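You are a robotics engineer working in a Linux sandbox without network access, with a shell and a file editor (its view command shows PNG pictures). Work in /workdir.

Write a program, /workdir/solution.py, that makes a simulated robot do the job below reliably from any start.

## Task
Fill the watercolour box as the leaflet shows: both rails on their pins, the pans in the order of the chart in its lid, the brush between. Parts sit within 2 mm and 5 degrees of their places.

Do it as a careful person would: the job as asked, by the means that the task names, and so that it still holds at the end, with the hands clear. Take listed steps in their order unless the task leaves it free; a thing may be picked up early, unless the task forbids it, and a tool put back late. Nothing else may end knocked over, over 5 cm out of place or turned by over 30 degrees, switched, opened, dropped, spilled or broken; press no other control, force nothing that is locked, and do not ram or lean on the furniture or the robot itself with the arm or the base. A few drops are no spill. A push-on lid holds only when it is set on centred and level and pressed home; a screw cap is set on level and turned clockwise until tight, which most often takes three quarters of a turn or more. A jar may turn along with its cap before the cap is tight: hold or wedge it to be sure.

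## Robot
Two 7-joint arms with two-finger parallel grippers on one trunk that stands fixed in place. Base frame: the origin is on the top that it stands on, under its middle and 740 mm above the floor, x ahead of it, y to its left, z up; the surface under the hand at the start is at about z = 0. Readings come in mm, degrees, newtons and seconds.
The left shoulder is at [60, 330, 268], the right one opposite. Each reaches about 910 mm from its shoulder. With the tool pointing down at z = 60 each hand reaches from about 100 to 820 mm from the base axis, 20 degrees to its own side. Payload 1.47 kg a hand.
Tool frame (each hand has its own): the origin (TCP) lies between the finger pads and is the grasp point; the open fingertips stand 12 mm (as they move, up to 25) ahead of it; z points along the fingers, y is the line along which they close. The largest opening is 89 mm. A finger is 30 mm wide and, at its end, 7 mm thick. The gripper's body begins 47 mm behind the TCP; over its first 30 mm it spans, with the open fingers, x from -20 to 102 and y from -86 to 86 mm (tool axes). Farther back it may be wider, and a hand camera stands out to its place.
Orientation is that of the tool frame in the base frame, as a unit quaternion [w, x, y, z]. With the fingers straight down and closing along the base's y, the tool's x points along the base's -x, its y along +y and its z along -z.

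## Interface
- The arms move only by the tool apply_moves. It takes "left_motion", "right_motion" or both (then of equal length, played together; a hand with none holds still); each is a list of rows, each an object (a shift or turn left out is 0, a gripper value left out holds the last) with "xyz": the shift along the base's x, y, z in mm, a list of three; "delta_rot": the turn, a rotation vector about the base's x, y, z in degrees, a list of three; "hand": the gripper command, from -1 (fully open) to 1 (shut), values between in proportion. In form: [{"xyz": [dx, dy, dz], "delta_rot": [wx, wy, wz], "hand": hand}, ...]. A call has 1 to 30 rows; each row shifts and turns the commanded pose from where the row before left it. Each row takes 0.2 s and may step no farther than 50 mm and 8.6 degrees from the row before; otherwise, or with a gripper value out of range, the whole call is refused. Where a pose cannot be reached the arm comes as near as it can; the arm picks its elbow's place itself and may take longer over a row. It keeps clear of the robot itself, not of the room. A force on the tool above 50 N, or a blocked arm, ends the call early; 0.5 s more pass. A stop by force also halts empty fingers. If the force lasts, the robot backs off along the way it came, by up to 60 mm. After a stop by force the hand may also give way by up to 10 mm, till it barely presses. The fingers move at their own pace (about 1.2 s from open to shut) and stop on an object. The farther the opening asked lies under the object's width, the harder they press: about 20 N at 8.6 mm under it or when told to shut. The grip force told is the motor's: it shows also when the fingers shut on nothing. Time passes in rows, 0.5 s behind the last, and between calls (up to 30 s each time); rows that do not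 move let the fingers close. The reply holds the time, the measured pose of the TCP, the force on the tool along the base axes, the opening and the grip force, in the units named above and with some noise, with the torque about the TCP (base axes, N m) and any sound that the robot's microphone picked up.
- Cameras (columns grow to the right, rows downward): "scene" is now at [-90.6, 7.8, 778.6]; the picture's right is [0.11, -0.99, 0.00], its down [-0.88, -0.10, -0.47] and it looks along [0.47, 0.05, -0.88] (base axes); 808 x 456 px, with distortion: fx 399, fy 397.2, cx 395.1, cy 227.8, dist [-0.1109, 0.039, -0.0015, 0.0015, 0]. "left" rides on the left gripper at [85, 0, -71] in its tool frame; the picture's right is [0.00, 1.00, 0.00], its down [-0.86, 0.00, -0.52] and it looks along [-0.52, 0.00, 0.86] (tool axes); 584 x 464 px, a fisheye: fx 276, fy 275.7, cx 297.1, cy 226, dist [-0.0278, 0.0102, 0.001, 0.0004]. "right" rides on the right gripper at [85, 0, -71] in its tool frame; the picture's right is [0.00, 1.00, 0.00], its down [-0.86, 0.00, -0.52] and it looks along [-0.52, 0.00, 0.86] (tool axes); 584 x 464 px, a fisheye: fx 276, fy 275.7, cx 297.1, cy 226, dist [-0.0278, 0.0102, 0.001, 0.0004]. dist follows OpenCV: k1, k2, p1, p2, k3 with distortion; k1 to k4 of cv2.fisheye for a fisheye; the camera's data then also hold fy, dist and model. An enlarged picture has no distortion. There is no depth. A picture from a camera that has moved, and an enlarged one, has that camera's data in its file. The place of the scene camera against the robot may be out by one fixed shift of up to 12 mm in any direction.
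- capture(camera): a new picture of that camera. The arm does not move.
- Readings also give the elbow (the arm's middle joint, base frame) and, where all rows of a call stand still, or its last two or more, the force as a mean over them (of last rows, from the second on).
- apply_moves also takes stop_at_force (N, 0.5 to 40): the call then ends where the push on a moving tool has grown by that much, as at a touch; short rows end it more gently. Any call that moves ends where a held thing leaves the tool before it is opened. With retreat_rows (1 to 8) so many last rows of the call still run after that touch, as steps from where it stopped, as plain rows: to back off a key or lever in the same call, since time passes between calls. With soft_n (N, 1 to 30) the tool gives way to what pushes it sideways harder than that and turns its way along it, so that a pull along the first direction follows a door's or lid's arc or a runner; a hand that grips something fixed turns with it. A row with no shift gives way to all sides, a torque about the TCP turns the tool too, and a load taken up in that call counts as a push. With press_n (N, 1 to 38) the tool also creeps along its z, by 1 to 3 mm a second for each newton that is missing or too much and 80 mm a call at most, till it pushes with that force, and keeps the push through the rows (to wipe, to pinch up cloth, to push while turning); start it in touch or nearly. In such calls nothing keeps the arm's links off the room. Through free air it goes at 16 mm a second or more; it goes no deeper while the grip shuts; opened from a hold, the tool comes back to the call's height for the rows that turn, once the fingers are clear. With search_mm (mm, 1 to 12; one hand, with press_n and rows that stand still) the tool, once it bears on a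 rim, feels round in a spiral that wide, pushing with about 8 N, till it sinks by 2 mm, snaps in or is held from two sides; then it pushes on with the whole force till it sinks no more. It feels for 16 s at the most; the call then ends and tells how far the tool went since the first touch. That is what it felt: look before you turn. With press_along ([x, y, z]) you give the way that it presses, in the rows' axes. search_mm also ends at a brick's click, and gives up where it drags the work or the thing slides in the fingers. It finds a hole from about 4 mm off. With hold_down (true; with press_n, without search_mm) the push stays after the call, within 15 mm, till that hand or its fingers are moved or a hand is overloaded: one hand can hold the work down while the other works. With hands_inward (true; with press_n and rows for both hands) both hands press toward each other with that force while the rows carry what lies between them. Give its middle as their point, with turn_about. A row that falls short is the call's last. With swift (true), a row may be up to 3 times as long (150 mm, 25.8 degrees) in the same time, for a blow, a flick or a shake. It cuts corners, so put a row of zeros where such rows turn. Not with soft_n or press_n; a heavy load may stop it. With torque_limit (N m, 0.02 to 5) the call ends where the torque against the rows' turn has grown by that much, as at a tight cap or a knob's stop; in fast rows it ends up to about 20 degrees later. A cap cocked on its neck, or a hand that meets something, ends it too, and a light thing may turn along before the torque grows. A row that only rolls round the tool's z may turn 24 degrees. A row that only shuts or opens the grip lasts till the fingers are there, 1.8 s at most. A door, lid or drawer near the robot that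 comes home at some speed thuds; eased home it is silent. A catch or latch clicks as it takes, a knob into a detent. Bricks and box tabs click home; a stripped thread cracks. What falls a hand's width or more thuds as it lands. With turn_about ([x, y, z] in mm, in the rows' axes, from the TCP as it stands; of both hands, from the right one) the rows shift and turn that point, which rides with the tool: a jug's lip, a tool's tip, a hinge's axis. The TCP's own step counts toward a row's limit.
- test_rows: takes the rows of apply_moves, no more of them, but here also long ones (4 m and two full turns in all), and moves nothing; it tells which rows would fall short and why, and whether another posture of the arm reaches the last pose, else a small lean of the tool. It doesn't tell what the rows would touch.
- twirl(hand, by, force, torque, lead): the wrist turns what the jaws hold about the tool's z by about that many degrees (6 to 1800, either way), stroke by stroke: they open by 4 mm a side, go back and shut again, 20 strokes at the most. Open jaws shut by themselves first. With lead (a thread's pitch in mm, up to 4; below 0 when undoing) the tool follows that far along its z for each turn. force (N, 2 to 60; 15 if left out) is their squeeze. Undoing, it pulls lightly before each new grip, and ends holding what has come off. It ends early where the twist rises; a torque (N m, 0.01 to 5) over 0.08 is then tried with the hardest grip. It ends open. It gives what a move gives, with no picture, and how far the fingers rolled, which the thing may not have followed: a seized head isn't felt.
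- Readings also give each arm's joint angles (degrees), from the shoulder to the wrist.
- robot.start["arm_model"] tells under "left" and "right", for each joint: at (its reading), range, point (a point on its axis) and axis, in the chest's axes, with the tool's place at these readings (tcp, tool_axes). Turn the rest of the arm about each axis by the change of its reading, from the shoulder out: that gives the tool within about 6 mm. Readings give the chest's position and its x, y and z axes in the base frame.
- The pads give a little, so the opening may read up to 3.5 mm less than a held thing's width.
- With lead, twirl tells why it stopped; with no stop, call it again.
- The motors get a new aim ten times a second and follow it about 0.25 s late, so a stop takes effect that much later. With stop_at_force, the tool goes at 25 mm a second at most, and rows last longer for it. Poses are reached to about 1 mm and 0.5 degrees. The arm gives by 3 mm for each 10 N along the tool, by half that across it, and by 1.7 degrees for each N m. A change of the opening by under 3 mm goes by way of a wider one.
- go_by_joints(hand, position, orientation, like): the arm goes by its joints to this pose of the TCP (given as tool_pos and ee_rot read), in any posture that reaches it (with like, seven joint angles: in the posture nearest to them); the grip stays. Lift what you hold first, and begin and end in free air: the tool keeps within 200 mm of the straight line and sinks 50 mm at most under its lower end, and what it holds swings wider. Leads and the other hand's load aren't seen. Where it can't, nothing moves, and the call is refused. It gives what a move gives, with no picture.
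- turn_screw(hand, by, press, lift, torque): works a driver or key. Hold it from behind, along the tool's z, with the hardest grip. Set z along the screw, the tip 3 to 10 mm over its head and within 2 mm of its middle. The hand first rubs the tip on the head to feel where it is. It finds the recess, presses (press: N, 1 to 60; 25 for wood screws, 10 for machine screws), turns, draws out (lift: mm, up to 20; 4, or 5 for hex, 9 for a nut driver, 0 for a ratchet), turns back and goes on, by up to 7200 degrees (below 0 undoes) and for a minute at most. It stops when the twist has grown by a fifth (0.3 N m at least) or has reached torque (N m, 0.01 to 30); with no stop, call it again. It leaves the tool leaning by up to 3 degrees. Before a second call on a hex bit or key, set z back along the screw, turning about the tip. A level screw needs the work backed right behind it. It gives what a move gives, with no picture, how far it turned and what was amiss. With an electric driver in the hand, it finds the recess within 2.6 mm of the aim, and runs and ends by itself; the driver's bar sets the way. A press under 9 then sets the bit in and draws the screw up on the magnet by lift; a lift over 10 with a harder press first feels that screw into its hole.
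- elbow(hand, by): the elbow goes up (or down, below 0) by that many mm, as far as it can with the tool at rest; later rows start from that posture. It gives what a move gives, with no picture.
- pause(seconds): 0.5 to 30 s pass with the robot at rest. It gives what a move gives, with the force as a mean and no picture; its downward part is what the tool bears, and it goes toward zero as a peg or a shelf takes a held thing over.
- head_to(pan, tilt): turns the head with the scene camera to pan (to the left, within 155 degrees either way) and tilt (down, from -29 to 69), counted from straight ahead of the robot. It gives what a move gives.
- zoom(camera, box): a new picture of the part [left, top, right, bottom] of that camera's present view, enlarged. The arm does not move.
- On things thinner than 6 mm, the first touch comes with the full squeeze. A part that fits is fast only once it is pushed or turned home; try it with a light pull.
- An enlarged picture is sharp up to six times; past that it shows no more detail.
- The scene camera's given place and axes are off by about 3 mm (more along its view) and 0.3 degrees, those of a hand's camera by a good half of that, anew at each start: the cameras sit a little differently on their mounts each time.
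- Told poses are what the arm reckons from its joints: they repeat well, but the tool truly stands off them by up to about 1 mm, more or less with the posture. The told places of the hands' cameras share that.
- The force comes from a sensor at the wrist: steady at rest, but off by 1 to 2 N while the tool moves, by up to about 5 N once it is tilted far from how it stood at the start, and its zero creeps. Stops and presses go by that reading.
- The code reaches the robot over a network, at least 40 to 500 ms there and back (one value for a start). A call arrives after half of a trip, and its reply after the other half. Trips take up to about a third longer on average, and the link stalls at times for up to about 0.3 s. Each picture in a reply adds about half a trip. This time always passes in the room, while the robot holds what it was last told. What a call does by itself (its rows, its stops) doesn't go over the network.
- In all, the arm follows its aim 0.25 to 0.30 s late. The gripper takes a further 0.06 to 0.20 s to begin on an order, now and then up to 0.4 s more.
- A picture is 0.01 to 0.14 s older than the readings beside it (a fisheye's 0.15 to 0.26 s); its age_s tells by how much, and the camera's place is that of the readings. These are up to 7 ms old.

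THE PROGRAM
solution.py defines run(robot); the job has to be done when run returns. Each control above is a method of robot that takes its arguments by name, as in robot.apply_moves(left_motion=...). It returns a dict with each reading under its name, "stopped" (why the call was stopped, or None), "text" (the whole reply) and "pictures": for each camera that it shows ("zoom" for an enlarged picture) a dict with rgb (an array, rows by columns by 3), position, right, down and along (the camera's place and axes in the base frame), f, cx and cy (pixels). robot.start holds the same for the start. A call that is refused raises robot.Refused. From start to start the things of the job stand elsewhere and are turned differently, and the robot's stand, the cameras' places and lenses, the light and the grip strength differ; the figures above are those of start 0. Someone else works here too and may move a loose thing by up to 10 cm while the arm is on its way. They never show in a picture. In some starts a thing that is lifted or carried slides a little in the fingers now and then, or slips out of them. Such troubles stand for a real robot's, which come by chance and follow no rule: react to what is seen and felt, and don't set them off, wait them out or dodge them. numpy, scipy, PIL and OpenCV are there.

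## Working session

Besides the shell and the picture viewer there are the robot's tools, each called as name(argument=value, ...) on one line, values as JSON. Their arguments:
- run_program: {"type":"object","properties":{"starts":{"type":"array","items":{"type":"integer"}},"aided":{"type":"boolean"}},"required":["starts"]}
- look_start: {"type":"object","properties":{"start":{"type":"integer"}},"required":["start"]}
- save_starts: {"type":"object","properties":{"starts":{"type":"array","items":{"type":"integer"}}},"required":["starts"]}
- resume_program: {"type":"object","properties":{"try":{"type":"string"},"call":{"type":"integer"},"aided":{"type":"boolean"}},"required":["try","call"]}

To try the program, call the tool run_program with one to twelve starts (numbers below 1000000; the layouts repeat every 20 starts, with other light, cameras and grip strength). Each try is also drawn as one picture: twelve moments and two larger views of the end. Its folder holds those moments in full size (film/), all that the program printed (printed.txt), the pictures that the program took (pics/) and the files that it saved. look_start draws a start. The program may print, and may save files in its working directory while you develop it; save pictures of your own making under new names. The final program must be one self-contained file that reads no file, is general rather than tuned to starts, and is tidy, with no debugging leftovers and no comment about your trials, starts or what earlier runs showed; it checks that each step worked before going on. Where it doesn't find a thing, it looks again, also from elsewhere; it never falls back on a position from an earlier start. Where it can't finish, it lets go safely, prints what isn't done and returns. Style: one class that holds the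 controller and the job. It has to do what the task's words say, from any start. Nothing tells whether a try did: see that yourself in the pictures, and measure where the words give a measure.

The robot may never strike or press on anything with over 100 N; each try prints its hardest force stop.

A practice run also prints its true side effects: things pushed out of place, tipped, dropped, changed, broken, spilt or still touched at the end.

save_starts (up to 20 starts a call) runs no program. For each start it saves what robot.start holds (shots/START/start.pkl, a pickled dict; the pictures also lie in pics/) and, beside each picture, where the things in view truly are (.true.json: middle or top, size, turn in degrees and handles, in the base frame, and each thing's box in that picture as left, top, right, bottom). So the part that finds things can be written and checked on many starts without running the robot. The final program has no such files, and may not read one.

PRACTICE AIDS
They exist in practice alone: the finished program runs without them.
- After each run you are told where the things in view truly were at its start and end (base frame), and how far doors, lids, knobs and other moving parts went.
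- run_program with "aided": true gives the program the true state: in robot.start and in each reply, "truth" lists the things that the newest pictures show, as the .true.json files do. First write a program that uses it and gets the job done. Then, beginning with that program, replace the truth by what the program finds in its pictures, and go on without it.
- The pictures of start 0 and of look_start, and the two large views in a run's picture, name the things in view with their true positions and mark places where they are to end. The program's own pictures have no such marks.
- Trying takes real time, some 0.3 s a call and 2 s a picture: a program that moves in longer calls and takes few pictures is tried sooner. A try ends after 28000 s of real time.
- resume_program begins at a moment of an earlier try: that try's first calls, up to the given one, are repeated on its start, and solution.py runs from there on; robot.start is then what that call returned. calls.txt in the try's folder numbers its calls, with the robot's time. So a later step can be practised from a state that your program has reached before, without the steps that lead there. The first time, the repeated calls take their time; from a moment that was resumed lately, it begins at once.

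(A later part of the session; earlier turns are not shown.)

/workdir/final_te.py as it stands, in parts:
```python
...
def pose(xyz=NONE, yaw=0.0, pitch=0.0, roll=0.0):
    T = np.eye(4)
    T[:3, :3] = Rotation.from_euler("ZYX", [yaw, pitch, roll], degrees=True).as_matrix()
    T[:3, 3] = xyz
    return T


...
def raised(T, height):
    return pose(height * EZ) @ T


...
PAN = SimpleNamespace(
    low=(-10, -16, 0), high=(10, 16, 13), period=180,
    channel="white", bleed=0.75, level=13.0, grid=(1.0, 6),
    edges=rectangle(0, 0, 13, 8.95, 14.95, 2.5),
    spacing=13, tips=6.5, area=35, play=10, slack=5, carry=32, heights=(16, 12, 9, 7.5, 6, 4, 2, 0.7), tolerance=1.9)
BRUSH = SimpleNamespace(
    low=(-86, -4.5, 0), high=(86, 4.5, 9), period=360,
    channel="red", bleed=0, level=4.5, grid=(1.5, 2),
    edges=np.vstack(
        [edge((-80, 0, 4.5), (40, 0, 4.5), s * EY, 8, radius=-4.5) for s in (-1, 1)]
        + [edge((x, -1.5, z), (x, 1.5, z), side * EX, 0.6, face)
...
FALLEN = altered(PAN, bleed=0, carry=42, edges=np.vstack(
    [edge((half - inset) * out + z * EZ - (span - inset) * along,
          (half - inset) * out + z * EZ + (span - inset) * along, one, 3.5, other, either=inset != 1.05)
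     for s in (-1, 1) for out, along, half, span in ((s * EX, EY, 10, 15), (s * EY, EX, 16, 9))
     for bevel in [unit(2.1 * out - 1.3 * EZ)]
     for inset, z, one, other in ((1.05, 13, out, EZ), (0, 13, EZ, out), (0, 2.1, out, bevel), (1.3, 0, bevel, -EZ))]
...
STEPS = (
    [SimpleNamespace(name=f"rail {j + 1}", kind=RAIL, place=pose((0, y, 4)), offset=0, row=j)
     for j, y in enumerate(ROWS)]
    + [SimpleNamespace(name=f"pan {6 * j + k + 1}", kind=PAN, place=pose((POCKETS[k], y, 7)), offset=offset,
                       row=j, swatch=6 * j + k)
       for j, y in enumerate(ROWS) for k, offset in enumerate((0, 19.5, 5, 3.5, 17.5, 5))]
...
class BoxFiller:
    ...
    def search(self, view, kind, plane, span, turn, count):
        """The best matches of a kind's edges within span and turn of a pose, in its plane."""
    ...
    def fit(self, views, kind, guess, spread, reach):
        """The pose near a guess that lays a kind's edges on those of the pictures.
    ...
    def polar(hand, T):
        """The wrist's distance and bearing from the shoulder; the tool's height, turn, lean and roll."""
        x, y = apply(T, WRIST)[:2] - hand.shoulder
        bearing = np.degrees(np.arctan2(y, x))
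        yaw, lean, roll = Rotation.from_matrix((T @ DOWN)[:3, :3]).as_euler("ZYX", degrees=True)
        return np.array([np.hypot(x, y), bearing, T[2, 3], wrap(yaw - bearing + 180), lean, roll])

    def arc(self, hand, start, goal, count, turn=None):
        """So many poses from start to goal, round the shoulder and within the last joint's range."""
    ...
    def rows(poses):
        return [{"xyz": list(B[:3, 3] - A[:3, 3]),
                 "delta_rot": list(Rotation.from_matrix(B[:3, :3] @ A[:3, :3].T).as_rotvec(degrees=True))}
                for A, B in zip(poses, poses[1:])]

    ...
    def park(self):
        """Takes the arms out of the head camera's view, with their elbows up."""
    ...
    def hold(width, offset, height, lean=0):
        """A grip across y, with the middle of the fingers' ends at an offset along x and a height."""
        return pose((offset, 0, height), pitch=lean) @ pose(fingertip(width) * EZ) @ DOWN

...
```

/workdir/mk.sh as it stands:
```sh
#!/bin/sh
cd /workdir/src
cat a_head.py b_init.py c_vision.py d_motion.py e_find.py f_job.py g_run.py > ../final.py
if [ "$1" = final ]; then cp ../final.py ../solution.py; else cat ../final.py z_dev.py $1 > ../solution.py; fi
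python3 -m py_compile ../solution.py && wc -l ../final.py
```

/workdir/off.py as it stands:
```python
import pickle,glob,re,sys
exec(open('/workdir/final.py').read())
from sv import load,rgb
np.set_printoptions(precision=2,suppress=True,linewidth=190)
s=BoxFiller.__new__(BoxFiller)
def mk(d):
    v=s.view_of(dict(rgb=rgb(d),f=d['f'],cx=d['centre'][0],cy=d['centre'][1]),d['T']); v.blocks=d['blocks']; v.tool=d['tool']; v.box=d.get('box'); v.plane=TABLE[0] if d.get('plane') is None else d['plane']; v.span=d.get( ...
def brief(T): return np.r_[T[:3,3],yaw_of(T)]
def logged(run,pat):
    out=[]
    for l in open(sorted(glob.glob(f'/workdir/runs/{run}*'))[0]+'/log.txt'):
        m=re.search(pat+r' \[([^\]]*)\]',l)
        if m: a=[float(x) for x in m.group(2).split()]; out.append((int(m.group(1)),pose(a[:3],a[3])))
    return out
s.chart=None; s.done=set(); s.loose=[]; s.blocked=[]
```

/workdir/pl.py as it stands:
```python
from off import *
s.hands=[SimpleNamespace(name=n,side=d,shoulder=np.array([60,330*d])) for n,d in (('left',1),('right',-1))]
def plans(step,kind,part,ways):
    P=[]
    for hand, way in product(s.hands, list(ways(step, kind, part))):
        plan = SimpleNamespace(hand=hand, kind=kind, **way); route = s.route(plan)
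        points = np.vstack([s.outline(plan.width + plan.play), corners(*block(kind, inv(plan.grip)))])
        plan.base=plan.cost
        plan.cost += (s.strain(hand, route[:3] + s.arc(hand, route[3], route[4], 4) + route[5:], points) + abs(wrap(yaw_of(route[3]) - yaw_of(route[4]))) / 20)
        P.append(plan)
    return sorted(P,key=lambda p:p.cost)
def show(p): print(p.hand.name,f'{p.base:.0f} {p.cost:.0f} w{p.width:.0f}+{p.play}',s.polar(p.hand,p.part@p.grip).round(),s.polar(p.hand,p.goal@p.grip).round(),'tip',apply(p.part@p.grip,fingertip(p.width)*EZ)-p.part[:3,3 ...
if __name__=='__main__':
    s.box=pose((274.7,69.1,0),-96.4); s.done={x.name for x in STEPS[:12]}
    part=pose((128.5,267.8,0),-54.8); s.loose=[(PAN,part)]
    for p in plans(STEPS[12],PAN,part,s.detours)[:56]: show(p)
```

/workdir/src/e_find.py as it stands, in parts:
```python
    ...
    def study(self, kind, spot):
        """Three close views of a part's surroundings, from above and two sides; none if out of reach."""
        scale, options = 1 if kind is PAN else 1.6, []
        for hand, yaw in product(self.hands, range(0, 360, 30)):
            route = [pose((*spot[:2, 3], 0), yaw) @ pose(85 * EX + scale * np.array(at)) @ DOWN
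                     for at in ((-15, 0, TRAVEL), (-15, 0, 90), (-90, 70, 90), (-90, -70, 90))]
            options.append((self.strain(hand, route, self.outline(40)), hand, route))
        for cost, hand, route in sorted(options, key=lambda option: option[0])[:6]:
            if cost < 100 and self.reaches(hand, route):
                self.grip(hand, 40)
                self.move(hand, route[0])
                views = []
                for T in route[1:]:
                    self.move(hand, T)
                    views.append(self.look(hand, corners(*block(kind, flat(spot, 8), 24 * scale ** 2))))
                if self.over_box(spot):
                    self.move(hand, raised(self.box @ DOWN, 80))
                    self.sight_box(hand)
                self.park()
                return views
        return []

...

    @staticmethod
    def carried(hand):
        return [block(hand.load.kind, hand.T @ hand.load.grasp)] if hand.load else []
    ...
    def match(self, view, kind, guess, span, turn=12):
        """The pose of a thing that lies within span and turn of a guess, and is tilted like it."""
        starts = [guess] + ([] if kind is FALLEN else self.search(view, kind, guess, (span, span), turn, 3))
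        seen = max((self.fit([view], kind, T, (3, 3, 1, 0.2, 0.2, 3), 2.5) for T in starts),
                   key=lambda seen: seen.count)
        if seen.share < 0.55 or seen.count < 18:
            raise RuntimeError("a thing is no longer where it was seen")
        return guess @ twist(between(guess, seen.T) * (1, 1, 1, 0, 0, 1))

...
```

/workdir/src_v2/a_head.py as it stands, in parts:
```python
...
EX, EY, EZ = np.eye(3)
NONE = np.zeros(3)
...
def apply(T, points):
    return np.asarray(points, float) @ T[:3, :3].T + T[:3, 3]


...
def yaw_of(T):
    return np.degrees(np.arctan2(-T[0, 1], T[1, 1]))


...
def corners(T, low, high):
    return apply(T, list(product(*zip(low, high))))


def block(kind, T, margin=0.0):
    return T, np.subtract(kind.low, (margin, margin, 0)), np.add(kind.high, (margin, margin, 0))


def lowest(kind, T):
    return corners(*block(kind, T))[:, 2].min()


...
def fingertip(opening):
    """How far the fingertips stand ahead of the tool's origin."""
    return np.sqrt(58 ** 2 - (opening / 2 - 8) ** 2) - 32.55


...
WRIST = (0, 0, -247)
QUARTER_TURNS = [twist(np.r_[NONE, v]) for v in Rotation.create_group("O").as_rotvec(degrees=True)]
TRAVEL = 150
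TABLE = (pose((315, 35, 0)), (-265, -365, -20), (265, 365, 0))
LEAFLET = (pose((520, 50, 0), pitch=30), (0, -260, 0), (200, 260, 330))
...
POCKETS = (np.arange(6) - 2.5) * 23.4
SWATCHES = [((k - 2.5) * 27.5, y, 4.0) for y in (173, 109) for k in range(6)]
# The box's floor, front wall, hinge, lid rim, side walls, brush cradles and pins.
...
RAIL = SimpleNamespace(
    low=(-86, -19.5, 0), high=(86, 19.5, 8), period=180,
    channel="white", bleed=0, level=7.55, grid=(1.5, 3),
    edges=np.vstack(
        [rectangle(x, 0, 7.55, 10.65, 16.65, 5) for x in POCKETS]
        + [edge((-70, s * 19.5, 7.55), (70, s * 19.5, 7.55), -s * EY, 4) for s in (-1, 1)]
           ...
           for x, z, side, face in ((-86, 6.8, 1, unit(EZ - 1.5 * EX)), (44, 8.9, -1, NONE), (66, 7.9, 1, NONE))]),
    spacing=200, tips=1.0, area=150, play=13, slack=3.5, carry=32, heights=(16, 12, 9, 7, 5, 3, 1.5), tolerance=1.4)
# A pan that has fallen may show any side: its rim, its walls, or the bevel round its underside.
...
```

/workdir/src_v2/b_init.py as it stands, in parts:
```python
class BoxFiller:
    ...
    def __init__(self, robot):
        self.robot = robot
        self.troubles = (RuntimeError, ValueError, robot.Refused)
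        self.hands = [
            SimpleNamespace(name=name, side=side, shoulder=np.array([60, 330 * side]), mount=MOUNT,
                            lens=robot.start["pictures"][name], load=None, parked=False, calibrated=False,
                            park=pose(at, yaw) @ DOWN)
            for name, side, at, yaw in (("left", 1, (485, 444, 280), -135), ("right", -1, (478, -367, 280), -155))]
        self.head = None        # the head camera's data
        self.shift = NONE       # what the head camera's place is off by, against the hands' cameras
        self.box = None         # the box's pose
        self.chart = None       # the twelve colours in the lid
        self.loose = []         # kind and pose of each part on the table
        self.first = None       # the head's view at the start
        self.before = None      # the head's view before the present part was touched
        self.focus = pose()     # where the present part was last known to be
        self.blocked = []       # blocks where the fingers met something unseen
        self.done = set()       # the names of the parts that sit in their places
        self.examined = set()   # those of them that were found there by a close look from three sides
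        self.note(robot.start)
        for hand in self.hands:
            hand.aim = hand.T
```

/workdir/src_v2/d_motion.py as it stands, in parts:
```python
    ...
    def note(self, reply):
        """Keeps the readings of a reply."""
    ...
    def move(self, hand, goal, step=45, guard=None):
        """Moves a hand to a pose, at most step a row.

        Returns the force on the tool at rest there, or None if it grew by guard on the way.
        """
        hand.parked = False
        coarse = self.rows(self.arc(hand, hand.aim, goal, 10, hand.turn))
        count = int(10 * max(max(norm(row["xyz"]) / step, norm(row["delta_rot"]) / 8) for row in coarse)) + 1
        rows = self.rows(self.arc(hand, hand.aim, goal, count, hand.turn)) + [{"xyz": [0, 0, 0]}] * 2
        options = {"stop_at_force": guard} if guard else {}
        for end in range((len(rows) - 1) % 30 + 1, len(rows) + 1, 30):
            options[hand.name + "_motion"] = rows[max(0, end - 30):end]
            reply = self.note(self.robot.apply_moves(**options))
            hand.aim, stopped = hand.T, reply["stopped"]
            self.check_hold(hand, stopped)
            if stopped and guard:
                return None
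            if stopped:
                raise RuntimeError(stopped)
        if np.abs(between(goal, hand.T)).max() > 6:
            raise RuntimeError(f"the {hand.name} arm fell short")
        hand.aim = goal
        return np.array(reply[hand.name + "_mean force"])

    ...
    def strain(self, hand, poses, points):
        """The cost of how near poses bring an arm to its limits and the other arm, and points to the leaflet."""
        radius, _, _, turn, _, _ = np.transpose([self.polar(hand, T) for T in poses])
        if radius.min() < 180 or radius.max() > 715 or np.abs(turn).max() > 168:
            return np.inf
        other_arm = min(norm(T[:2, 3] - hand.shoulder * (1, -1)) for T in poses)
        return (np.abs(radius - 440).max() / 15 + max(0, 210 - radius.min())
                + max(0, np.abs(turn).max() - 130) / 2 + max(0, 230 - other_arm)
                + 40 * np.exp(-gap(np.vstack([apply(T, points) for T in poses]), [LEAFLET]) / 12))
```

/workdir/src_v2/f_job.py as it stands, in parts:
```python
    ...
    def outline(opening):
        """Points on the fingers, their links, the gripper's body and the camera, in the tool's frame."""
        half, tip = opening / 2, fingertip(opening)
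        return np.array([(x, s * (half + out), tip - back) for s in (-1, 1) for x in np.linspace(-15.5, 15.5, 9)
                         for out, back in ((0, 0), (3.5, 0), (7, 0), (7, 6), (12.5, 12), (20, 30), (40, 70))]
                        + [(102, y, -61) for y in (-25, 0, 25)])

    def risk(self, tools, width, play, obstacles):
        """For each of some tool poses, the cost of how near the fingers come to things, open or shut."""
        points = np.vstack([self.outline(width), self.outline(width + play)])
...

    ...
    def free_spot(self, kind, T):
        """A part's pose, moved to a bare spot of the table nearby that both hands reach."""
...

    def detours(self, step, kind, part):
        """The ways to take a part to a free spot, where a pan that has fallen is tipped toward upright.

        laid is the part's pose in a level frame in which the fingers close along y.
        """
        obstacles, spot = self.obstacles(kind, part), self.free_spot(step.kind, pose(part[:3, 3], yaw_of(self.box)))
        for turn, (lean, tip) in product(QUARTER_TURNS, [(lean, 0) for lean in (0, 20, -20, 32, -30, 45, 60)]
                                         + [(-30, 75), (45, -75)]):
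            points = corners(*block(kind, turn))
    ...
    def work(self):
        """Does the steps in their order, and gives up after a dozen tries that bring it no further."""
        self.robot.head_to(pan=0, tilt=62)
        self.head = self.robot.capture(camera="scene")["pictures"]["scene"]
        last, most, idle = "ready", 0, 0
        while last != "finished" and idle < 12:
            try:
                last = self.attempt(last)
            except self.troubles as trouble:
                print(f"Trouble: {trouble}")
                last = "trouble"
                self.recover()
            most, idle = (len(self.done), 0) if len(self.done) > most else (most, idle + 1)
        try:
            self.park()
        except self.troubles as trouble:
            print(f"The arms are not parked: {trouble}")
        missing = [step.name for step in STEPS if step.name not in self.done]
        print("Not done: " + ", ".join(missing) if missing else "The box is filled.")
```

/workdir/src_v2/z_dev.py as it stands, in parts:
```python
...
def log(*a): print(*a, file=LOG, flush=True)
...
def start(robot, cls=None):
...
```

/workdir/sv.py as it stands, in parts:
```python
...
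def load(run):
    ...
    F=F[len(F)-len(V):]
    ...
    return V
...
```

```bash
cd /workdir; cat > src/x_reach2.py <<'E'


def run(robot):
    d = start(robot); d.park(); why = {}
    for hand, bearing in ((d.hands[0], -60), (d.hands[1], 50)):
        for lean in (-45, -30, 32, 45, 60):
            log(hand.name, 'lean', lean)
            for r in (250, 320, 390, 460, 530):
                line = ''
                for turn in range(-150, 151, 30):
                    at = hand.shoulder + r * np.array([np.cos(np.radians(bearing)), np.sin(np.radians(bearing))])
                    T = pose((*at, 10), turn + bearing - 180) @ d.hold(20, 0, 0, lean)
                    poses = [hand.aim]
                    for goal in (raised(T, 120), T):
                        poses += d.arc(hand, poses[-1], goal, 15)[1:]
                    t = robot.test_rows(**{hand.name + "_motion": d.rows(poses)})["text"]
                    p = d.polar(hand, T)
                    ok = "every row is in reach" in t
                    k = '.' if ok else why.setdefault(''.join(c for c in t[:400] if not c.isdigit() and c not in '.-,')[-150:], chr(97 + len(why)))
                    line += f' {p[0]:3.0f}/{p[3]:4.0f}{k}'
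                    if not ok and lean == -30 and r == 460 and turn == 0: log(t)
                log(r, line)
    for k, v in why.items(): log(v, k)
E
./mk.sh x_reach2.py
```

```text
1110 ../final.py
```

run_program(starts=[4], aided=true)

```text
start 4: the program ran to its end; ended at 50 s after 554 calls; force stops 0; side effects: none; picture: runs/030_start4/film.png
truly, at the start (base frame, mm): watercolour box middle [243.0, 40.0, 10.0], turned -68.0 degrees; pan rail middle [435.0, 263.0, 4.0], turned -90.0 degrees; pan rail middle [453.0, -100.0, 4.0], turned -105.0 degrees; yellow paint pan middle [283.0, 284.0, 7.0], turned -99.0 degrees; orange paint pan middle [365.0, -113.0, 7.0], turned -103.0 degrees; red paint pan middle [276.0, -153.0, 7.0], turned -77.0 degrees; pink paint pan middle [238.0, 228.0, 7.0], turned -103.0 degrees; purple paint pan middle [316.0, 328.0, 7.0], turned -101.0 degrees; blue paint pan middle [171.0, -122.0, 7.0], turned -79.0 degrees; teal paint pan middle [204.0, -180.0, 7.0], turned -27.0 degrees; green paint pan middle [347.0, 265.0, 7.0], turned -104.0 degrees; beige paint pan middle [300.0, 221.0, 7.0], turned -83.0 degrees; brown paint pan middle [245.0, -110.0, 7.0], turned -105.0 degrees; grey paint pan middle [229.0, 186.0, 7.0], turned -96.0 degrees; black paint pan middle [350.0, -197.0, 7.0], turned -118.0 degrees; travel brush middle [489.0, 279.0, 17.0], turned -90.0 degrees
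truly, at the end (base frame, mm): watercolour box middle [243.0, 40.0, 10.0], turned -68.0 degrees; pan rail middle [435.0, 263.0, 4.0], turned -90.0 degrees; pan rail middle [453.0, -100.0, 4.0], turned -105.0 degrees; yellow paint pan middle [283.0, 284.0, 7.0], turned -99.0 degrees; orange paint pan middle [365.0, -113.0, 7.0], turned -103.0 degrees; red paint pan middle [276.0, -153.0, 7.0], turned -77.0 degrees; pink paint pan middle [238.0, 228.0, 7.0], turned -103.0 degrees; purple paint pan middle [316.0, 328.0, 7.0], turned -101.0 degrees; blue paint pan middle [171.0, -122.0, 7.0], turned -79.0 degrees; teal paint pan middle [204.0, -180.0, 7.0], turned -27.0 degrees; green paint pan middle [347.0, 265.0, 7.0], turned -104.0 degrees; beige paint pan middle [300.0, 221.0, 7.0], turned -83.0 degrees; brown paint pan middle [245.0, -110.0, 7.0], turned -105.0 degrees; grey paint pan middle [229.0, 186.0, 7.0], turned -96.0 degrees; black paint pan middle [350.0, -197.0, 7.0], turned -118.0 degrees; travel brush middle [489.0, 279.0, 17.0], turned -90.0 degrees
```

```bash
cd /workdir; cat runs/030_start4/log.txt | cut -c1-700; tail -n +18 te2.out
```

```text
left lean -45
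250  127/-101a 227/ -73. 316/ -52b 384/ -34. 428/ -17. 443/   0. 428/  17. 384/  34. 316/  52. 227/  73. 127/ 101c
320  181/-118. 279/ -83. 374/ -59. 448/ -38. 496/ -19. 513/   0. 496/  19. 448/  38. 374/  59. 279/  83. 181/ 118d
390  243/-127. 338/ -90. 435/ -64. 514/ -41. 565/ -20. 583/   0. 565/  20. 514/  41. 435/  64. 338/  90. 243/ 127.
460  309/-132. 400/ -95. 499/ -67. 581/ -43. 634/ -21. 653/   0. 634/  21. 581/  43. 499/  67. 400/  95. 309/ 132.
530  376/-135. 465/ -99. 564/ -70e 648/ -45. 703/ -22f 723/   0g 703/  22h 648/  45. 564/  70. 465/  99. 376/ 135.
left lean -30
250  149/-123a 217/ -87. 285/ -61. 339/ -40. 374/ -20. 386/   0. 374/  20. 339/  40. 285/  61. 217/  87. 149/ 123i
320  213/-131. 278/ -95. 348/ -67. 406/ -43. 443/ -21. 456/   0. 443/  21. 406/  43. 348/  67. 278/  95. 213/ 131.
390  280/-136. 343/-100. 413/ -71. 473/ -46. 513/ -22. 526/   0. 513/  22. 473/  46. 413/  71. 343/ 100. 280/ 136.
460  349/-139. 409/-103. 480/ -74. 541/ -47. 582/ -23. 596/   0. 582/  23. 541/  47. 480/  74. 409/ 103. 349/ 139.
530  418/-141. 477/-106. 547/ -76. 610/ -49. 652/ -24. 666/   0. 652/  24. 610/  49. 547/  76. 477/ 106. 418/ 141.
left lean 32
250  382/-161. 346/-141. 289/-120. 217/ -95. 144/ -60j 106/   0a 144/  60k 217/  95. 289/ 120. 346/ 141. 382/ 161.
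320  451/-159. 412/-138. 351/-114. 278/ -87. 208/ -50. 176/   0. 208/  50. 278/  87. 351/ 114. 412/ 138. 451/ 159.
390  520/-158. 479/-135. 416/-110. 342/ -81. 275/ -45. 246/   0. 275/  45. 342/  81. 416/ 110. 479/ 135. 520/ 158.
460  589/-157. 547/-133. 482/-107. 407/ -78. 343/ -42. 316/   0. 343/  42. 407/  78. 482/ 107. 547/ 133. 589/ 157.
530  659/-156. 615/-132. 549/-105. 475/ -75. 411/ -40. 386/   0. 411/  40. 475/  75. 549/ 105. 615/ 132. 659/ 156.
left lean 45
250  428/-163. 384/-146. 316/-128. 227/-107. 127/ -79a  57/   0a 127/  79a 227/ 107. 316/ 128b 384/ 146. 428/ 163.
320  496/-161. 448/-142. 374/-121. 279/ -97. 181/ -62. 127/   0b 181/  62. 279/  97. 374/ 121. 448/ 142. 496/ 161.
390  565/-160. 514/-139. 435/-116. 338/ -90. 243/ -53. 197/   0. 243/  53. 338/  90. 435/ 116. 514/ 139. 565/ 160.
460  634/-159. 581/-137. 499/-113. 400/ -85. 309/ -48. 267/   0. 309/  48. 400/  85. 499/ 113. 581/ 137. 634/ 159.
530  703/-158l 648/-135. 564/-110. 465/ -81. 376/ -45. 337/   0. 376/  45. 465/  81. 564/ 110e 648/ 135. 703/ 158f
left lean 60
250  469/-165. 421/-149. 344/-133. 243/-117. 126/ -99b  14/   0a 126/  99a 243/ 117. 344/ 133b 421/ 149. 469/ 165.
320  537/-163. 483/-145. 398/-126. 287/-105. 165/ -76k  84/   0b 165/  76. 287/ 105b 398/ 126. 483/ 145. 537/ 163.
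390  606/-161. 548/-142. 456/-121. 340/ -97. 220/ -62. 154/   0m 220/  62. 340/  97b 456/ 121. 548/ 142n 606/ 161.
460  675/-160. 613/-139. 517/-117. 398/ -91. 282/ -55. 224/   0. 282/  55. 398/  91. 517/ 117n 613/ 139o 675/ 160.
530  744/-159g 679/-138. 580/-114. 460/ -86. 346/ -50. 294/   0. 346/  50. 460/  86. 580/ 114p 679/ 138. 744/ 159p
right lean -45
250  127/-101q 227/ -73. 316/ -52. 384/ -34. 428/ -17. 443/   0. 428/  17. 384/  34. 316/  52. 227/  73. 127/ 101a
320  181/-118d 279/ -83. 374/ -59. 448/ -38. 496/ -19. 513/   0. 496/  19. 448/  38. 374/  59. 279/  83. 181/ 118.
390  243/-127. 338/ -90. 435/ -64. 514/ -41. 565/ -20. 583/   0. 565/  20. 514/  41. 435/  64. 338/  90. 243/ 127.
460  309/-132. 400/ -95. 499/ -67. 581/ -43. 634/ -21. 653/   0. 634/  21. 581/  43. 499/  67. 400/  95. 309/ 132.
530  376/-135. 465/ -99. 564/ -70. 648/ -45. 703/ -22r 723/   0g 703/  22r 648/  45. 564/  70. 465/  99. 376/ 135.
right lean -30
250  149/-123s 217/ -87. 285/ -61. 339/ -40. 374/ -20. 386/   0. 374/  20. 339/  40. 285/  61. 217/  87. 149/ 123t
320  213/-131. 278/ -95. 348/ -67. 406/ -43. 443/ -21. 456/   0. 443/  21. 406/  43. 348/  67. 278/  95. 213/ 131.
390  280/-136. 343/-100. 413/ -71. 473/ -46. 513/ -22. 526/   0. 513/  22. 473/  46. 413/  71. 343/ 100. 280/ 136.
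460  349/-139. 409/-103. 480/ -74. 541/ -47. 582/ -23. 596/   0. 582/  23. 541/  47. 480/  74. 409/ 103. 349/ 139.
530  418/-141. 477/-106. 547/ -76. 610/ -49. 652/ -24. 666/   0. 652/  24. 610/  49. 547/  76. 477/ 106. 418/ 141.
right lean 32
250  382/-161. 346/-141. 289/-120. 217/ -95. 144/ -60u 106/   0a 144/  60v 217/  95. 289/ 120. 346/ 141. 382/ 161.
320  451/-159. 412/-138. 351/-114. 278/ -87. 208/ -50. 176/   0. 208/  50. 278/  87. 351/ 114. 412/ 138. 451/ 159.
390  520/-158. 479/-135. 416/-110. 342/ -81. 275/ -45. 246/   0. 275/  45. 342/  81. 416/ 110. 479/ 135. 520/ 158.
460  589/-157. 547/-133. 482/-107. 407/ -78. 343/ -42. 316/   0. 343/  42. 407/  78. 482/ 107. 547/ 133. 589/ 157.
530  659/-156. 615/-132. 549/-105. 475/ -75. 411/ -40. 386/   0. 411/  40. 475/  75. 549/ 105. 615/ 132. 659/ 156.
right lean 45
250  428/-163. 384/-146. 316/-128. 227/-107. 127/ -79a  57/   0a 127/  79a 227/ 107. 316/ 128. 384/ 146. 428/ 163.
320  496/-161. 448/-142. 374/-121. 279/ -97. 181/ -62. 127/   0b 181/  62. 279/  97. 374/ 121. 448/ 142. 496/ 161.
390  565/-160. 514/-139. 435/-116. 338/ -90. 243/ -53. 197/   0. 243/  53. 338/  90. 435/ 116. 514/ 139. 565/ 160.
460  634/-159. 581/-137. 499/-113. 400/ -85. 309/ -48. 267/   0. 309/  48. 400/  85. 499/ 113. 581/ 137. 634/ 159.
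530  703/-158w 648/-135. 564/-110. 465/ -81. 376/ -45. 337/   0. 376/  45. 465/  81. 564/ 110. 648/ 135. 703/ 158x
right lean 60
250  469/-165. 421/-149. 344/-133b 243/-117. 126/ -99y  14/   0z 126/  99a 243/ 117. 344/ 133. 421/ 149. 469/ 165.
320  537/-163. 483/-145. 398/-126. 287/-105b 165/ -76.  84/   0b 165/  76k 287/ 105. 398/ 126. 483/ 145. 537/ 163.
390  606/-161. 548/-142. 456/-121. 340/ -97. 220/ -62. 154/   0. 220/  62. 340/  97. 456/ 121. 548/ 142. 606/ 161.
460  675/-160. 613/-139. 517/-117. 398/ -91. 282/ -55. 224/   0. 282/  55. 398/  91. 517/ 117. 613/ 139. 675/ 160.
530  744/-159g 679/-138. 580/-114. 460/ -86. 346/ -50. 294/   0. 346/  50. 460/  86. 580/ 114. 679/ 138. 744/ 159g
a ulder); short by  mm and  degrees; no clear posture reaches the last pose from here; it does with the tool turned by [  ] degrees about the base axes)
b s body; short by  mm and  degrees; no clear posture reaches the last pose from here; it does with the tool turned by [  ] degrees about the base axes)
c l short: row             (row : joint   at its end ( is at the shoulder); short by  mm and  degrees; another posture of the arm reaches the last pose)
d t hand would fall short: row  (row : the arm would meet the robot's body; short by  mm and  degrees; another posture of the arm reaches the last pose)
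e  would fall short: row           (row : the arm would meet the other arm; short by  mm and  degrees; another posture of the arm reaches the last pose)
f left hand would fall short: row   (row : the arm is stretched; short by  mm and  degrees; another posture of the arm reaches the last pose)
g etched; short by  mm and  degrees; no clear posture reaches the last pose from here; it does with the tool turned by [  ] degrees about the base axes)
h left hand would fall short: row  (row : the arm is stretched; short by  mm and  degrees; another posture of the arm reaches the last pose)
i ll short: row           (row : joint    at its end ( is at the shoulder); short by  mm and  degrees; another posture of the arm reaches the last pose)
j ort: row                 (row : joint   at its end ( is at the shoulder); short by  mm and  degrees; another posture of the arm reaches the last pose)
k hort: row                 (row : joint  at its end ( is at the shoulder); short by  mm and  degrees; another posture of the arm reaches the last pose)
l left hand would fall short: row    (row : the arm is stretched; short by  mm and  degrees; another posture of the arm reaches the last pose)
m nd would fall short: row  (row : joint  at its end ( is at the shoulder); short by  mm and  degrees; another posture of the arm reaches the last pose)
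n  fall short: row                 (row : the arm would meet the other arm; short by  mm and  degrees; another posture of the arm reaches the last pose)
o left hand would fall short: row  (row : the arm would meet the other arm; short by  mm and  degrees; another posture of the arm reaches the last pose)
p er arm; short by  mm and  degrees; no clear posture reaches the last pose from here; it does with the tool turned by [  ] degrees about the base axes)
q rt: row                  (row : joint   at its end ( is at the shoulder); short by  mm and  degrees; another posture of the arm reaches the last pose)
r right hand would fall short: row  (row : the arm is stretched; short by  mm and  degrees; another posture of the arm reaches the last pose)
s all short: row          (row : joint    at its end ( is at the shoulder); short by  mm and  degrees; another posture of the arm reaches the last pose)
t  short: row              (row : joint   at its end ( is at the shoulder); short by  mm and  degrees; another posture of the arm reaches the last pose)
u  fall short: row          (row : joint  at its end ( is at the shoulder); short by  mm and  degrees; another posture of the arm reaches the last pose)
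v ll short: row            (row : joint   at its end ( is at the shoulder); short by  mm and  degrees; another posture of the arm reaches the last pose)
w right hand would fall short: row   (row : the arm is stretched; short by  mm and  degrees; another posture of the arm reaches the last pose)
x right hand would fall short: row    (row : the arm is stretched; short by  mm and  degrees; another posture of the arm reaches the last pose)
y rt: row                   (row : joint  at its end ( is at the shoulder); short by  mm and  degrees; another posture of the arm reaches the last pose)
z d fall short: row         (row : joint  at its end ( is at the shoulder); short by  mm and  degrees; no clear posture reaches the last pose from here)
025 6 true ([296.4, 35.8, 26.5], 0) -> [296.41  35.78  26.49] yaw 68 tilt 0 [(1.0, 208), (1.0, 208), (1.0, 208)] 14s
025 9 true ([193.4, 20.6, 6.5], 179) -> [193.41  20.6    6.52] yaw -1 tilt 180 [(0.76, 133), (0.76, 133), (0.76, 133)] 14s
025 12 true ([331.1, -60.9, 6.6], 179) -> [331.06 -60.9    6.65] yaw 16 tilt 180 [(0.87, 160), (0.87, 160), (0.87, 160)] 14s
025 15 true ([281.1, 196.8, 6.5], 179) -> [281.07 196.75   6.46] yaw 101 tilt 180 [(0.81, 158), (0.81, 158), (0.81, 158)] 15s
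025 18 true ([322.4, 77.2, 21.3], 96) -> [322.38  77.14  21.25] yaw -71 tilt 95 [(0.86, 184), (0.85, 183), (0.85, 183)] 14s
025 21 true ([189.8, 99.7, 6.1], 180) -> [189.81  99.73   6.15] yaw 86 tilt 180 [(0.74, 133), (0.74, 133), (0.74, 133)] 15s
025 24 true ([263.4, 90.2, 18.2], 0) -> [263.45  90.25  18.2 ] yaw 96 tilt 0 [(1.0, 207), (1.0, 207), (1.0, 207)] 14s
025 27 true ([252.9, -14.6, 18.0], 31) -> [252.86 -14.63  17.99] yaw -107 tilt 31 [(0.86, 206), (0.86, 206), (0.86, 206)] 15s
026_start10 26 true ([352.2, -153.3, 6.5], 0) -> [ 352.61 -153.19    6.8 ] yaw 78 tilt 0 [(1.0, 188), (1.0, 188), (1.0, 188)] 14s
026_start3 89 true ([370.5, -138.0, 6.5], 0) -> [ 370.92 -137.89    5.87] yaw -69 tilt 0 [(0.98, 225), (0.98, 225), (0.98, 225)] 16s
026_start6 20 true ([150.0, 0.0, 6.5], 0) -> [150.52  -0.63   6.94] yaw -6 tilt 0 [(0.97, 195), (0.97, 195), (0.97, 195)] 14s
026_start6 36 true ([150.0, 0.0, 6.5], 0) -> [150.35  -0.4    5.97] yaw -6 tilt 0 [(0.97, 195), (0.87, 174), (0.86, 172)] 14s
026_start3 64 true ([150.3, 19.5, 6.5], 0) -> [150.57  19.01   6.07] yaw 97 tilt 1 [(0.91, 190), (0.91, 190), (0.91, 190)] 14s
026_start1 23 true ([356.0, 344.0, 6.5], 0) -> [356.34 344.16   7.01] yaw 98 tilt 1 [(0.96, 192), (0.95, 191), (0.95, 191)] 14s
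026_start6 23 true ([379.0, -98.0, 6.5], 0) -> [378.86 -98.47   6.48] yaw 152 tilt 0 [(1.0, 222), (1.0, 222), (1.0, 222)] 13s
026_start3 86 true None -> None [(0.66, 107), (0.63, 107), (0.55, 121)] 14s
026_start3 92 true None -> None [(0.41, 92), (0.46, 83), (0.45, 82)] 14s
026_start3 99 true None -> None [(0.67, 113), (0.65, 110), (0.64, 112)] 15s
026_start3 115 true None -> None [(0.4, 89), (0.43, 76), (0.38, 79)] 15s
026_start3 125 true None -> [ 370.42 -138.71    5.53] yaw -69 tilt 0 [(0.96, 199), (0.96, 199), (0.96, 199)] 16s
026_start3 141 true None -> None [(0.41, 92), (0.39, 82), (0.39, 78)] 15s
026_start7 78 true None -> None [(0.48, 109), (0.48, 104), (0.48, 101)] 16s
026_start7 81 true None -> None [(0.58, 129), (0.6, 101), (0.59, 100)] 16s
026_start7 87 true None -> None [(0.5, 99), (0.45, 79), (0.4, 75)] 16s
026_start6 94 true None -> None [(0.42, 94), (0.45, 80), (0.44, 80)] 15s
026_start6 149 true None -> [150.46  -0.63   5.58] yaw 175 tilt 1 [(0.86, 172), (0.75, 167), (0.74, 166)] 15s
026_start1 20 true None -> None [(0.56, 112), (0.55, 110), (0.52, 87)] 15s
```

```bash
cd /workdir; cat > t4.py <<'E'
from pl import *
F=pickle.load(open('runs/029_start4/found.pkl','rb'))
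part=F[-1][2]; print(part)
s.box=pose((243,40,0),-68); s.done={x.name for x in STEPS[:12]}
s.loose=[(PAN,pose((350,-197,0),-118)),(BRUSH,pose((489,279,12),-90))]
for p in plans(STEPS[12],FALLEN,part,s.detours)[:200]:
    if p.goal[2,2]>.5: show(p)
E
python3 t4.py | head -40
```

```text
[[  -0.01    0.37   -0.93  276.28]
 [  -0.     -0.93   -0.37 -117.88]
 [  -1.     -0.      0.01   10.04]
 [   0.      0.      0.      1.  ]]
left 131 138 w32+10 [509. -81.  33. -77. -30.   0.] [ 546.  -43.   32. -115.   45.    0.] tip [-10.92  -4.41   1.59] goal tilt 15
left 131 145 w32+10 [509. -81.  33. -77. -30.   0.] [295. -63.  32.  -5.  45.   0.] tip [-10.92  -4.41   1.59] goal tilt 15
left 142 149 w32+10 [523. -86.  34. 108.  45.  -0.] [527. -48.  32.  70. -30.   0.] tip [-5.98 -2.42  6.05] goal tilt 15
left 142 202 w32+10 [523. -86.  34. 108.  45.  -0.] [648. -66.  32.  -2. -30.   0.] tip [-5.98 -2.42  6.05] goal tilt 15
left 131 245 w32+10 [509. -81.  33. -77. -30.   0.] [526. -88.  32. 110.  45.   0.] tip [-10.92  -4.41   1.59] goal tilt 15
left 142 255 w32+10 [523. -86.  34. 108.  45.  -0.] [511. -82.  32. -76. -30.  -0.] tip [-5.98 -2.42  6.05] goal tilt 15
left 142 inf w32+10 [523. -86.  34. 108.  45.  -0.] [345. -64.  32. 176. -30.  -0.] tip [-5.98 -2.42  6.05] goal tilt 15
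```

```bash
cd /workdir; python3 - <<'E'
def sub(p,a,b):
    s=open('src/'+p).read(); assert s.count(a)==1,(p,a,s.count(a)); open('src/'+p,'w').write(s.replace(a,b))
sub('b_init.py','(RuntimeError, ValueError, robot.Refused)','(RuntimeError, ValueError, LookupError, cv2.error, robot.Refused)')
sub('b_init.py','''        self.note(robot.start)
''','''        self.idle = 0           # the tries since the job last got further; they vary the views and grips
        self.note(robot.start)
''')
sub('a_head.py','tips=1.0, area=150','tips=1.0, area=185')
sub('d_motion.py','''reply[hand.name + "_mean force"])''','''reply.get(hand.name + "_mean force", reply[hand.name + "_ft_force"]))''')
sub('d_motion.py','''        other_arm = min(norm(T[:2, 3] - hand.shoulder * (1, -1)) for T in poses)
''','''        other_arm = min(norm(apply(T, at)[:2] - hand.shoulder * (1, -1)) - room
                        for T in poses for at, room in ((NONE, 230), (WRIST, 230 + 80 * (T[2, 2] > -0.95))))
''')
sub('d_motion.py','max(0, 230 - other_arm)','max(0, -other_arm)')
sub('e_find.py','''            options.append((self.strain(hand, route, self.outline(40)), hand, route))
''','''            whim = min(3 * self.idle, 15) * np.cos(np.radians(yaw + 137.5 * self.idle))
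            options.append((self.strain(hand, route, self.outline(40)) + whim, hand, route))
''')
sub('e_find.py','''        starts = [guess] + ([] if kind is FALLEN else self.search(view, kind, guess, (span, span), turn, 3))
        seen = max((self.fit([view], kind, T, (3, 3, 1, 0.2, 0.2, 3), 2.5) for T in starts),
                   key=lambda seen: seen.count)
''','''        if kind is FALLEN:
            starts = [pose((x, y, 0)) @ guess for x, y in product((-1.5, 0, 1.5), repeat=2)]
            spread = np.r_[3 - 2.7 * np.abs(guess[2, :3]), 0.5, 0.5, 0.5]
        else:
            starts = [guess] + self.search(view, kind, guess, (span, span), turn, 3)
            spread = (3, 3, 1, 0.2, 0.2, 3)
        seen = max((self.fit([view], kind, T, spread, 2.5) for T in starts), key=lambda seen: seen.count)
''')
s=open('src/f_job.py').read()
a=s.index('    def detours'); b=s.index('    @staticmethod\n    def route')
new='''    def best_grip(self, kind, part, laid, goal, lean, obstacles):
        """The cost, grip and play that suit a lean of the tool best, or None if no such grip is firm.

        laid is the part's pose in a level frame in which the fingers close along y.
        """
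        length, width, height = np.ptp(corners(*block(kind, laid)), axis=0)
        section = list(product(np.arange(0.5 - length / 2, length / 2), [0], np.arange(0.5, height)))
        at = np.array(list(product(np.linspace(-1, 1, 15) * min(length / 2 + 12, 45), np.arange(1, height + 8, 1.5))))
        holds = np.array([self.hold(width, *place, lean) for place in at])
        q = np.array([apply(inv(T), section) for T in holds])
        area = np.sum((np.abs(q[..., 0]) < 14) & (q[..., 2] < fingertip(width) - 1.2), 1)
        firm = area > kind.area
        if not firm.any():
            return None
        grips = inv(laid) @ holds[firm]
        costs = ((1500 + 200 * self.idle) / np.minimum(area[firm], 150) + np.abs(at[firm, 0]) / 6
                 + self.risk(goal @ grips, width, kind.slack, [(pose(), *TABLE[1:])]) / 2)
        plays = (kind.play, kind.slack)
        costs = np.array([costs + 20 * (play < kind.play) + self.risk(part @ grips, width, play, obstacles)
                          for play in plays])
        j, k = np.unravel_index(costs.argmin(), costs.shape)
        return costs[j, k], grips[k], plays[j]

    def detours(self, step, kind, part):
        """The ways to take a part to a free spot.

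        A pan that has fallen is tipped toward upright on the way, or else laid with its paint away
        from the robot, where the wrist has room to tip it. A rail may be held by two of its pockets.
        """
        obstacles = self.obstacles(kind, part)
        spot = self.free_spot(step.kind, pose(part[:3, 3], yaw_of(self.box) + 25 * self.idle * (step.kind is PAN)))
        ways = []
        for turn, (lean, tip) in product(QUARTER_TURNS, LEANS):
            points = corners(*block(kind, turn))
            length, width, height = np.ptp(points, axis=0)
            laid = pose(height / 2 * EZ - points.mean(0)) @ turn
            upright = (pose(pitch=90 * np.sign(tip)) @ laid)[2, 2]
            if (part @ inv(laid))[2, 2] < 0.6 or width > 45 or tip and (upright < laid[2, 2] + 0.5 or length > 25):
                continue
            goal = pose(pitch=tip) @ laid
            goal = raised(goal, -lowest(kind, goal))
            best = self.best_grip(kind, part, laid, goal, lean, obstacles)
            if best:
                ways.append((best[0] + abs(lean) / 3 + 120 * (1 - upright), *best[1:], width, goal))
        if kind is RAIL:
            for grip in (pose(yaw=yaw) @ self.hold(POCKET_GRIP, 0, 4) for yaw in (90, -90)):
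                ways.append((120 + self.risk([part @ grip], POCKET_GRIP, 12, obstacles)[0], grip, 12, POCKET_GRIP, pose()))
        for (cost, grip, play, width, goal), spin in product(ways, range(0, 360, 90 if step.kind is PAN else 180)):
            goal = spot @ pose(yaw=spin) @ goal
            yield dict(part=part, goal=goal, grip=grip, width=width, play=play, final=False,
                       cost=cost + 60 - 25 * goal[0, 2])

'''
open('src/f_job.py','w').write(s[:a]+new+s[b:])
sub('a_head.py','''SWATCHES =''','''POCKET_GRIP = 48.9
SWATCHES =''')
sub('a_head.py','''TRAVEL = 150
''','''# How far the tool may lean as it takes a part, and by how much it then tips it.
LEANS = [(lean, 0) for lean in (0, 20, -20, 32, -30, 45, 60)] + [(-30, 75), (45, -75)]
TRAVEL = 150
''')
sub('f_job.py','''        last, most, idle = "ready", 0, 0
        while last != "finished" and idle < 12:''','''        last, most = "ready", 0
        while last != "finished" and self.idle < 20:''')
sub('f_job.py','''            most, idle = (len(self.done), 0) if len(self.done) > most else (most, idle + 1)''','''            most, self.idle = (len(self.done), 0) if len(self.done) > most else (most, self.idle + 1)''')
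sub('f_job.py','gives up after a dozen tries','gives up after twenty tries')
E
./mk.sh x_drop.py; sed -i 's/s.blocked=\[\]$/s.blocked=[]; s.idle=0/' off.py
cat > t4.py <<'E'
from pl import *
F=pickle.load(open('runs/029_start4/found.pkl','rb'))
part=F[-1][2]
s.box=pose((243,40,0),-68); s.done={x.name for x in STEPS[:12]}
s.loose=[(PAN,pose((350,-197,0),-118)),(BRUSH,pose((489,279,12),-90))]
for p in plans(STEPS[12],FALLEN,part,s.detours)[:8]: show(p); print('      paint',p.goal[:3,2])
print('rail')
part=pickle.load(open('runs/029_start0/found.pkl','rb'))[0][2]
s.box=logged('029_start0',r'box v(\d+) True')[-1][1]; s.done=set(); s.loose=[]
for p in plans(STEPS[0],RAIL,part,s.detours)[:5]: show(p)
print('brush')
F=[f for f in pickle.load(open('runs/029_start11/found.pkl','rb')) if f[1]=='brush']; part=F[0][2]; print(part)
s.box=logged('029_start11',r'box v(\d+) True')[-1][1]; s.done={x.name for x in STEPS[:14]}
for p in plans(STEPS[14],BRUSH,part,s.direct)[:2]+plans(STEPS[14],BRUSH,part,s.detours)[:5]: show(p); print('     in part',apply(p.grip,fingertip(9)*EZ))
print('pan9')
part=[f for f in pickle.load(open('runs/029_start9/found.pkl','rb')) if f[0][0]==145][0][2]
s.box=logged('029_start9',r'box v(\d+) True')[-1][1]; s.done={x.name for x in STEPS[:10]}
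for s.idle in (1,5):
  for p in plans(STEPS[10],FALLEN,part,s.detours)[:3]: show(p); print('     in part',apply(p.grip,fingertip(p.width)*EZ))
E
python3 t4.py
```

```text
1139 ../final.py
right 172 191 w13+10 [299.  45.  39.  67.   0.  -0.] [ 297.   45.   38. -113.   -0.    0.] tip [-6.   -2.43  3.05] goal tilt 90
      paint [0.93 0.37 0.  ]
right 172 191 w13+10 [ 299.   45.   39. -113.   -0.    0.] [297.  45.  38.  67.  -0.  -0.] tip [-6.   -2.43  3.05] goal tilt 90
      paint [0.93 0.37 0.  ]
left 178 191 w32+10 [498. -65.  35. -93.   0.   0.] [497. -65.  35.  87.  -0.   0.] tip [-6.03 -2.43  0.05] goal tilt 90
      paint [0.93 0.37 0.  ]
left 178 191 w32+10 [498. -65.  35.  87.  -0.  -0.] [497. -65.  35. -93.  -0.   0.] tip [-6.03 -2.43  0.05] goal tilt 90
      paint [ 0.93  0.37 -0.  ]
left 186 194 w13+10 [498. -65.  39.  -3.  -0.   0.] [497. -65.  38.  87.  -0.   0.] tip [-6.   -2.43  3.05] goal tilt 90
      paint [ 0.37 -0.93  0.  ]
right 186 200 w13+10 [ 299.   45.   39. -113.   -0.    0.] [297.  45.  38. -23.  -0.   0.] tip [-6.   -2.43  3.05] goal tilt 90
      paint [ 0.37 -0.93  0.  ]
left 192 201 w32+10 [498. -65.  35. -93.   0.   0.] [497. -65.  35.  -3.  -0.   0.] tip [-6.03 -2.43  0.05] goal tilt 90
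      paint [ 0.37 -0.93  0.  ]
right 185 205 w13+10 [276.  27.  38. -95. -20.   0.] [344.  59.  38.  53. -20.   0.] tip [-5.99 -2.43  4.55] goal tilt 90
      paint [0.93 0.37 0.  ]
rail
right 279 287 w49+12 [546.  44.  37. 125.  23.  -0.] [424.  75.  27.  94.   0.  -0.] tip [ 1.5  -0.29  3.7 ] goal tilt 0
right 279 287 w49+12 [546.  44.  37. -55. -23.   0.] [424.  75.  27. -86.  -0.   0.] tip [ 1.5  -0.29  3.7 ] goal tilt 0
left 279 290 w49+12 [480. -36.  37.  24. -23.   0.] [273. -66.  27.  56.  -0.   0.] tip [ 1.5  -0.29  3.7 ] goal tilt 0
right 279 296 w49+12 [546.  44.  37. 125.  23.  -0.] [424.  75.  27. -86.   0.   0.] tip [ 1.5  -0.29  3.7 ] goal tilt 0
right 279 296 w49+12 [546.  44.  37. -55. -23.   0.] [424.  75.  27.  94.  -0.  -0.] tip [ 1.5  -0.29  3.7 ] goal tilt 0
brush
[[ -0.02   1.     0.   349.88]
 [ -0.99  -0.02   0.15 146.47]
 [  0.15  -0.     0.99  12.37]
 [  0.     0.     0.     1.  ]]
right 415 426 w9+13 [593.  61.  38.  28.  -8.  -0.] [422.  65.  46.  18.  -0.   0.] tip [0.   0.15 0.99] goal tilt 0
     in part [0. 0. 1.]
left 415 429 w9+13 [325. -26.  38. 115.  -8.  -0.] [328. -57.  46. 141.  -0.   0.] tip [0.   0.15 0.99] goal tilt 0
     in part [0. 0. 1.]
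left 121 130 w9+13 [317. -23.  36. -68.   8.   0.] [543. -65.  26. -32.  -0.   0.] tip [ 0.46 19.22 -1.83] goal tilt 0
     in part [-19.29  -0.     1.  ]
right 121 133 w9+13 [610.  61.  36.  27.  -8.  -0.] [287.  36.  26.  48.  -0.   0.] tip [ 0.46 19.22 -1.83] goal tilt 0
     in part [-19.29   0.     1.  ]
left 121 139 w9+13 [317. -23.  36. 112.  -8.  -0.] [543. -65.  26. 148.  -0.   0.] tip [ 0.46 19.22 -1.83] goal tilt 0
     in part [-19.29   0.     1.  ]
left 121 139 w9+13 [317. -23.  36. 112.  -8.  -0.] [576. -67.  26. -30.  -0.   0.] tip [ 0.46 19.22 -1.83] goal tilt 0
     in part [-19.29   0.     1.  ]
right 121 142 w9+13 [610.  61.  36.  27.  -8.  -0.] [ 263.   30.   26. -126.   -0.    0.] tip [ 0.46 19.22 -1.83] goal tilt 0
     in part [-19.29   0.     1.  ]
pan9
right 326 337 w13+5 [425.  62.  42.  34.  -0.  -1.] [578.  67.  38.  52.  -0.  -0.] tip [6.5  0.59 2.93] goal tilt 90
     in part [3.  0.  6.5]
left 326 339 w13+5 [351. -55.  42. -30.   0.   1.] [264. -29.  38. -32.  -0.   0.] tip [6.5  0.59 2.93] goal tilt 90
     in part [ 3.  -0.   6.5]
right 326 345 w13+5 [ 425.   62.   42. -146.    0.    1.] [ 578.   67.   38. -128.   -0.    0.] tip [6.5  0.59 2.93] goal tilt 90
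     in part [ 3.  -0.   6.5]
right 334 345 w13+5 [425.  62.  42.  34.  -0.  -1.] [578.  67.  38.  62.  -0.   0.] tip [6.5  0.59 2.93] goal tilt 90
     in part [3.  0.  6.5]
left 334 347 w13+5 [351. -55.  42. -30.   0.   1.] [264. -29.  38. -22.  -0.   0.] tip [6.5  0.59 2.93] goal tilt 90
     in part [ 3.  -0.   6.5]
right 338 350 w13+5 [425.  62.  42.  34.  -0.  -1.] [578.  67.  38. -28.  -0.   0.] tip [6.5  0.59 2.93] goal tilt 90
     in part [3.  0.  6.5]
```

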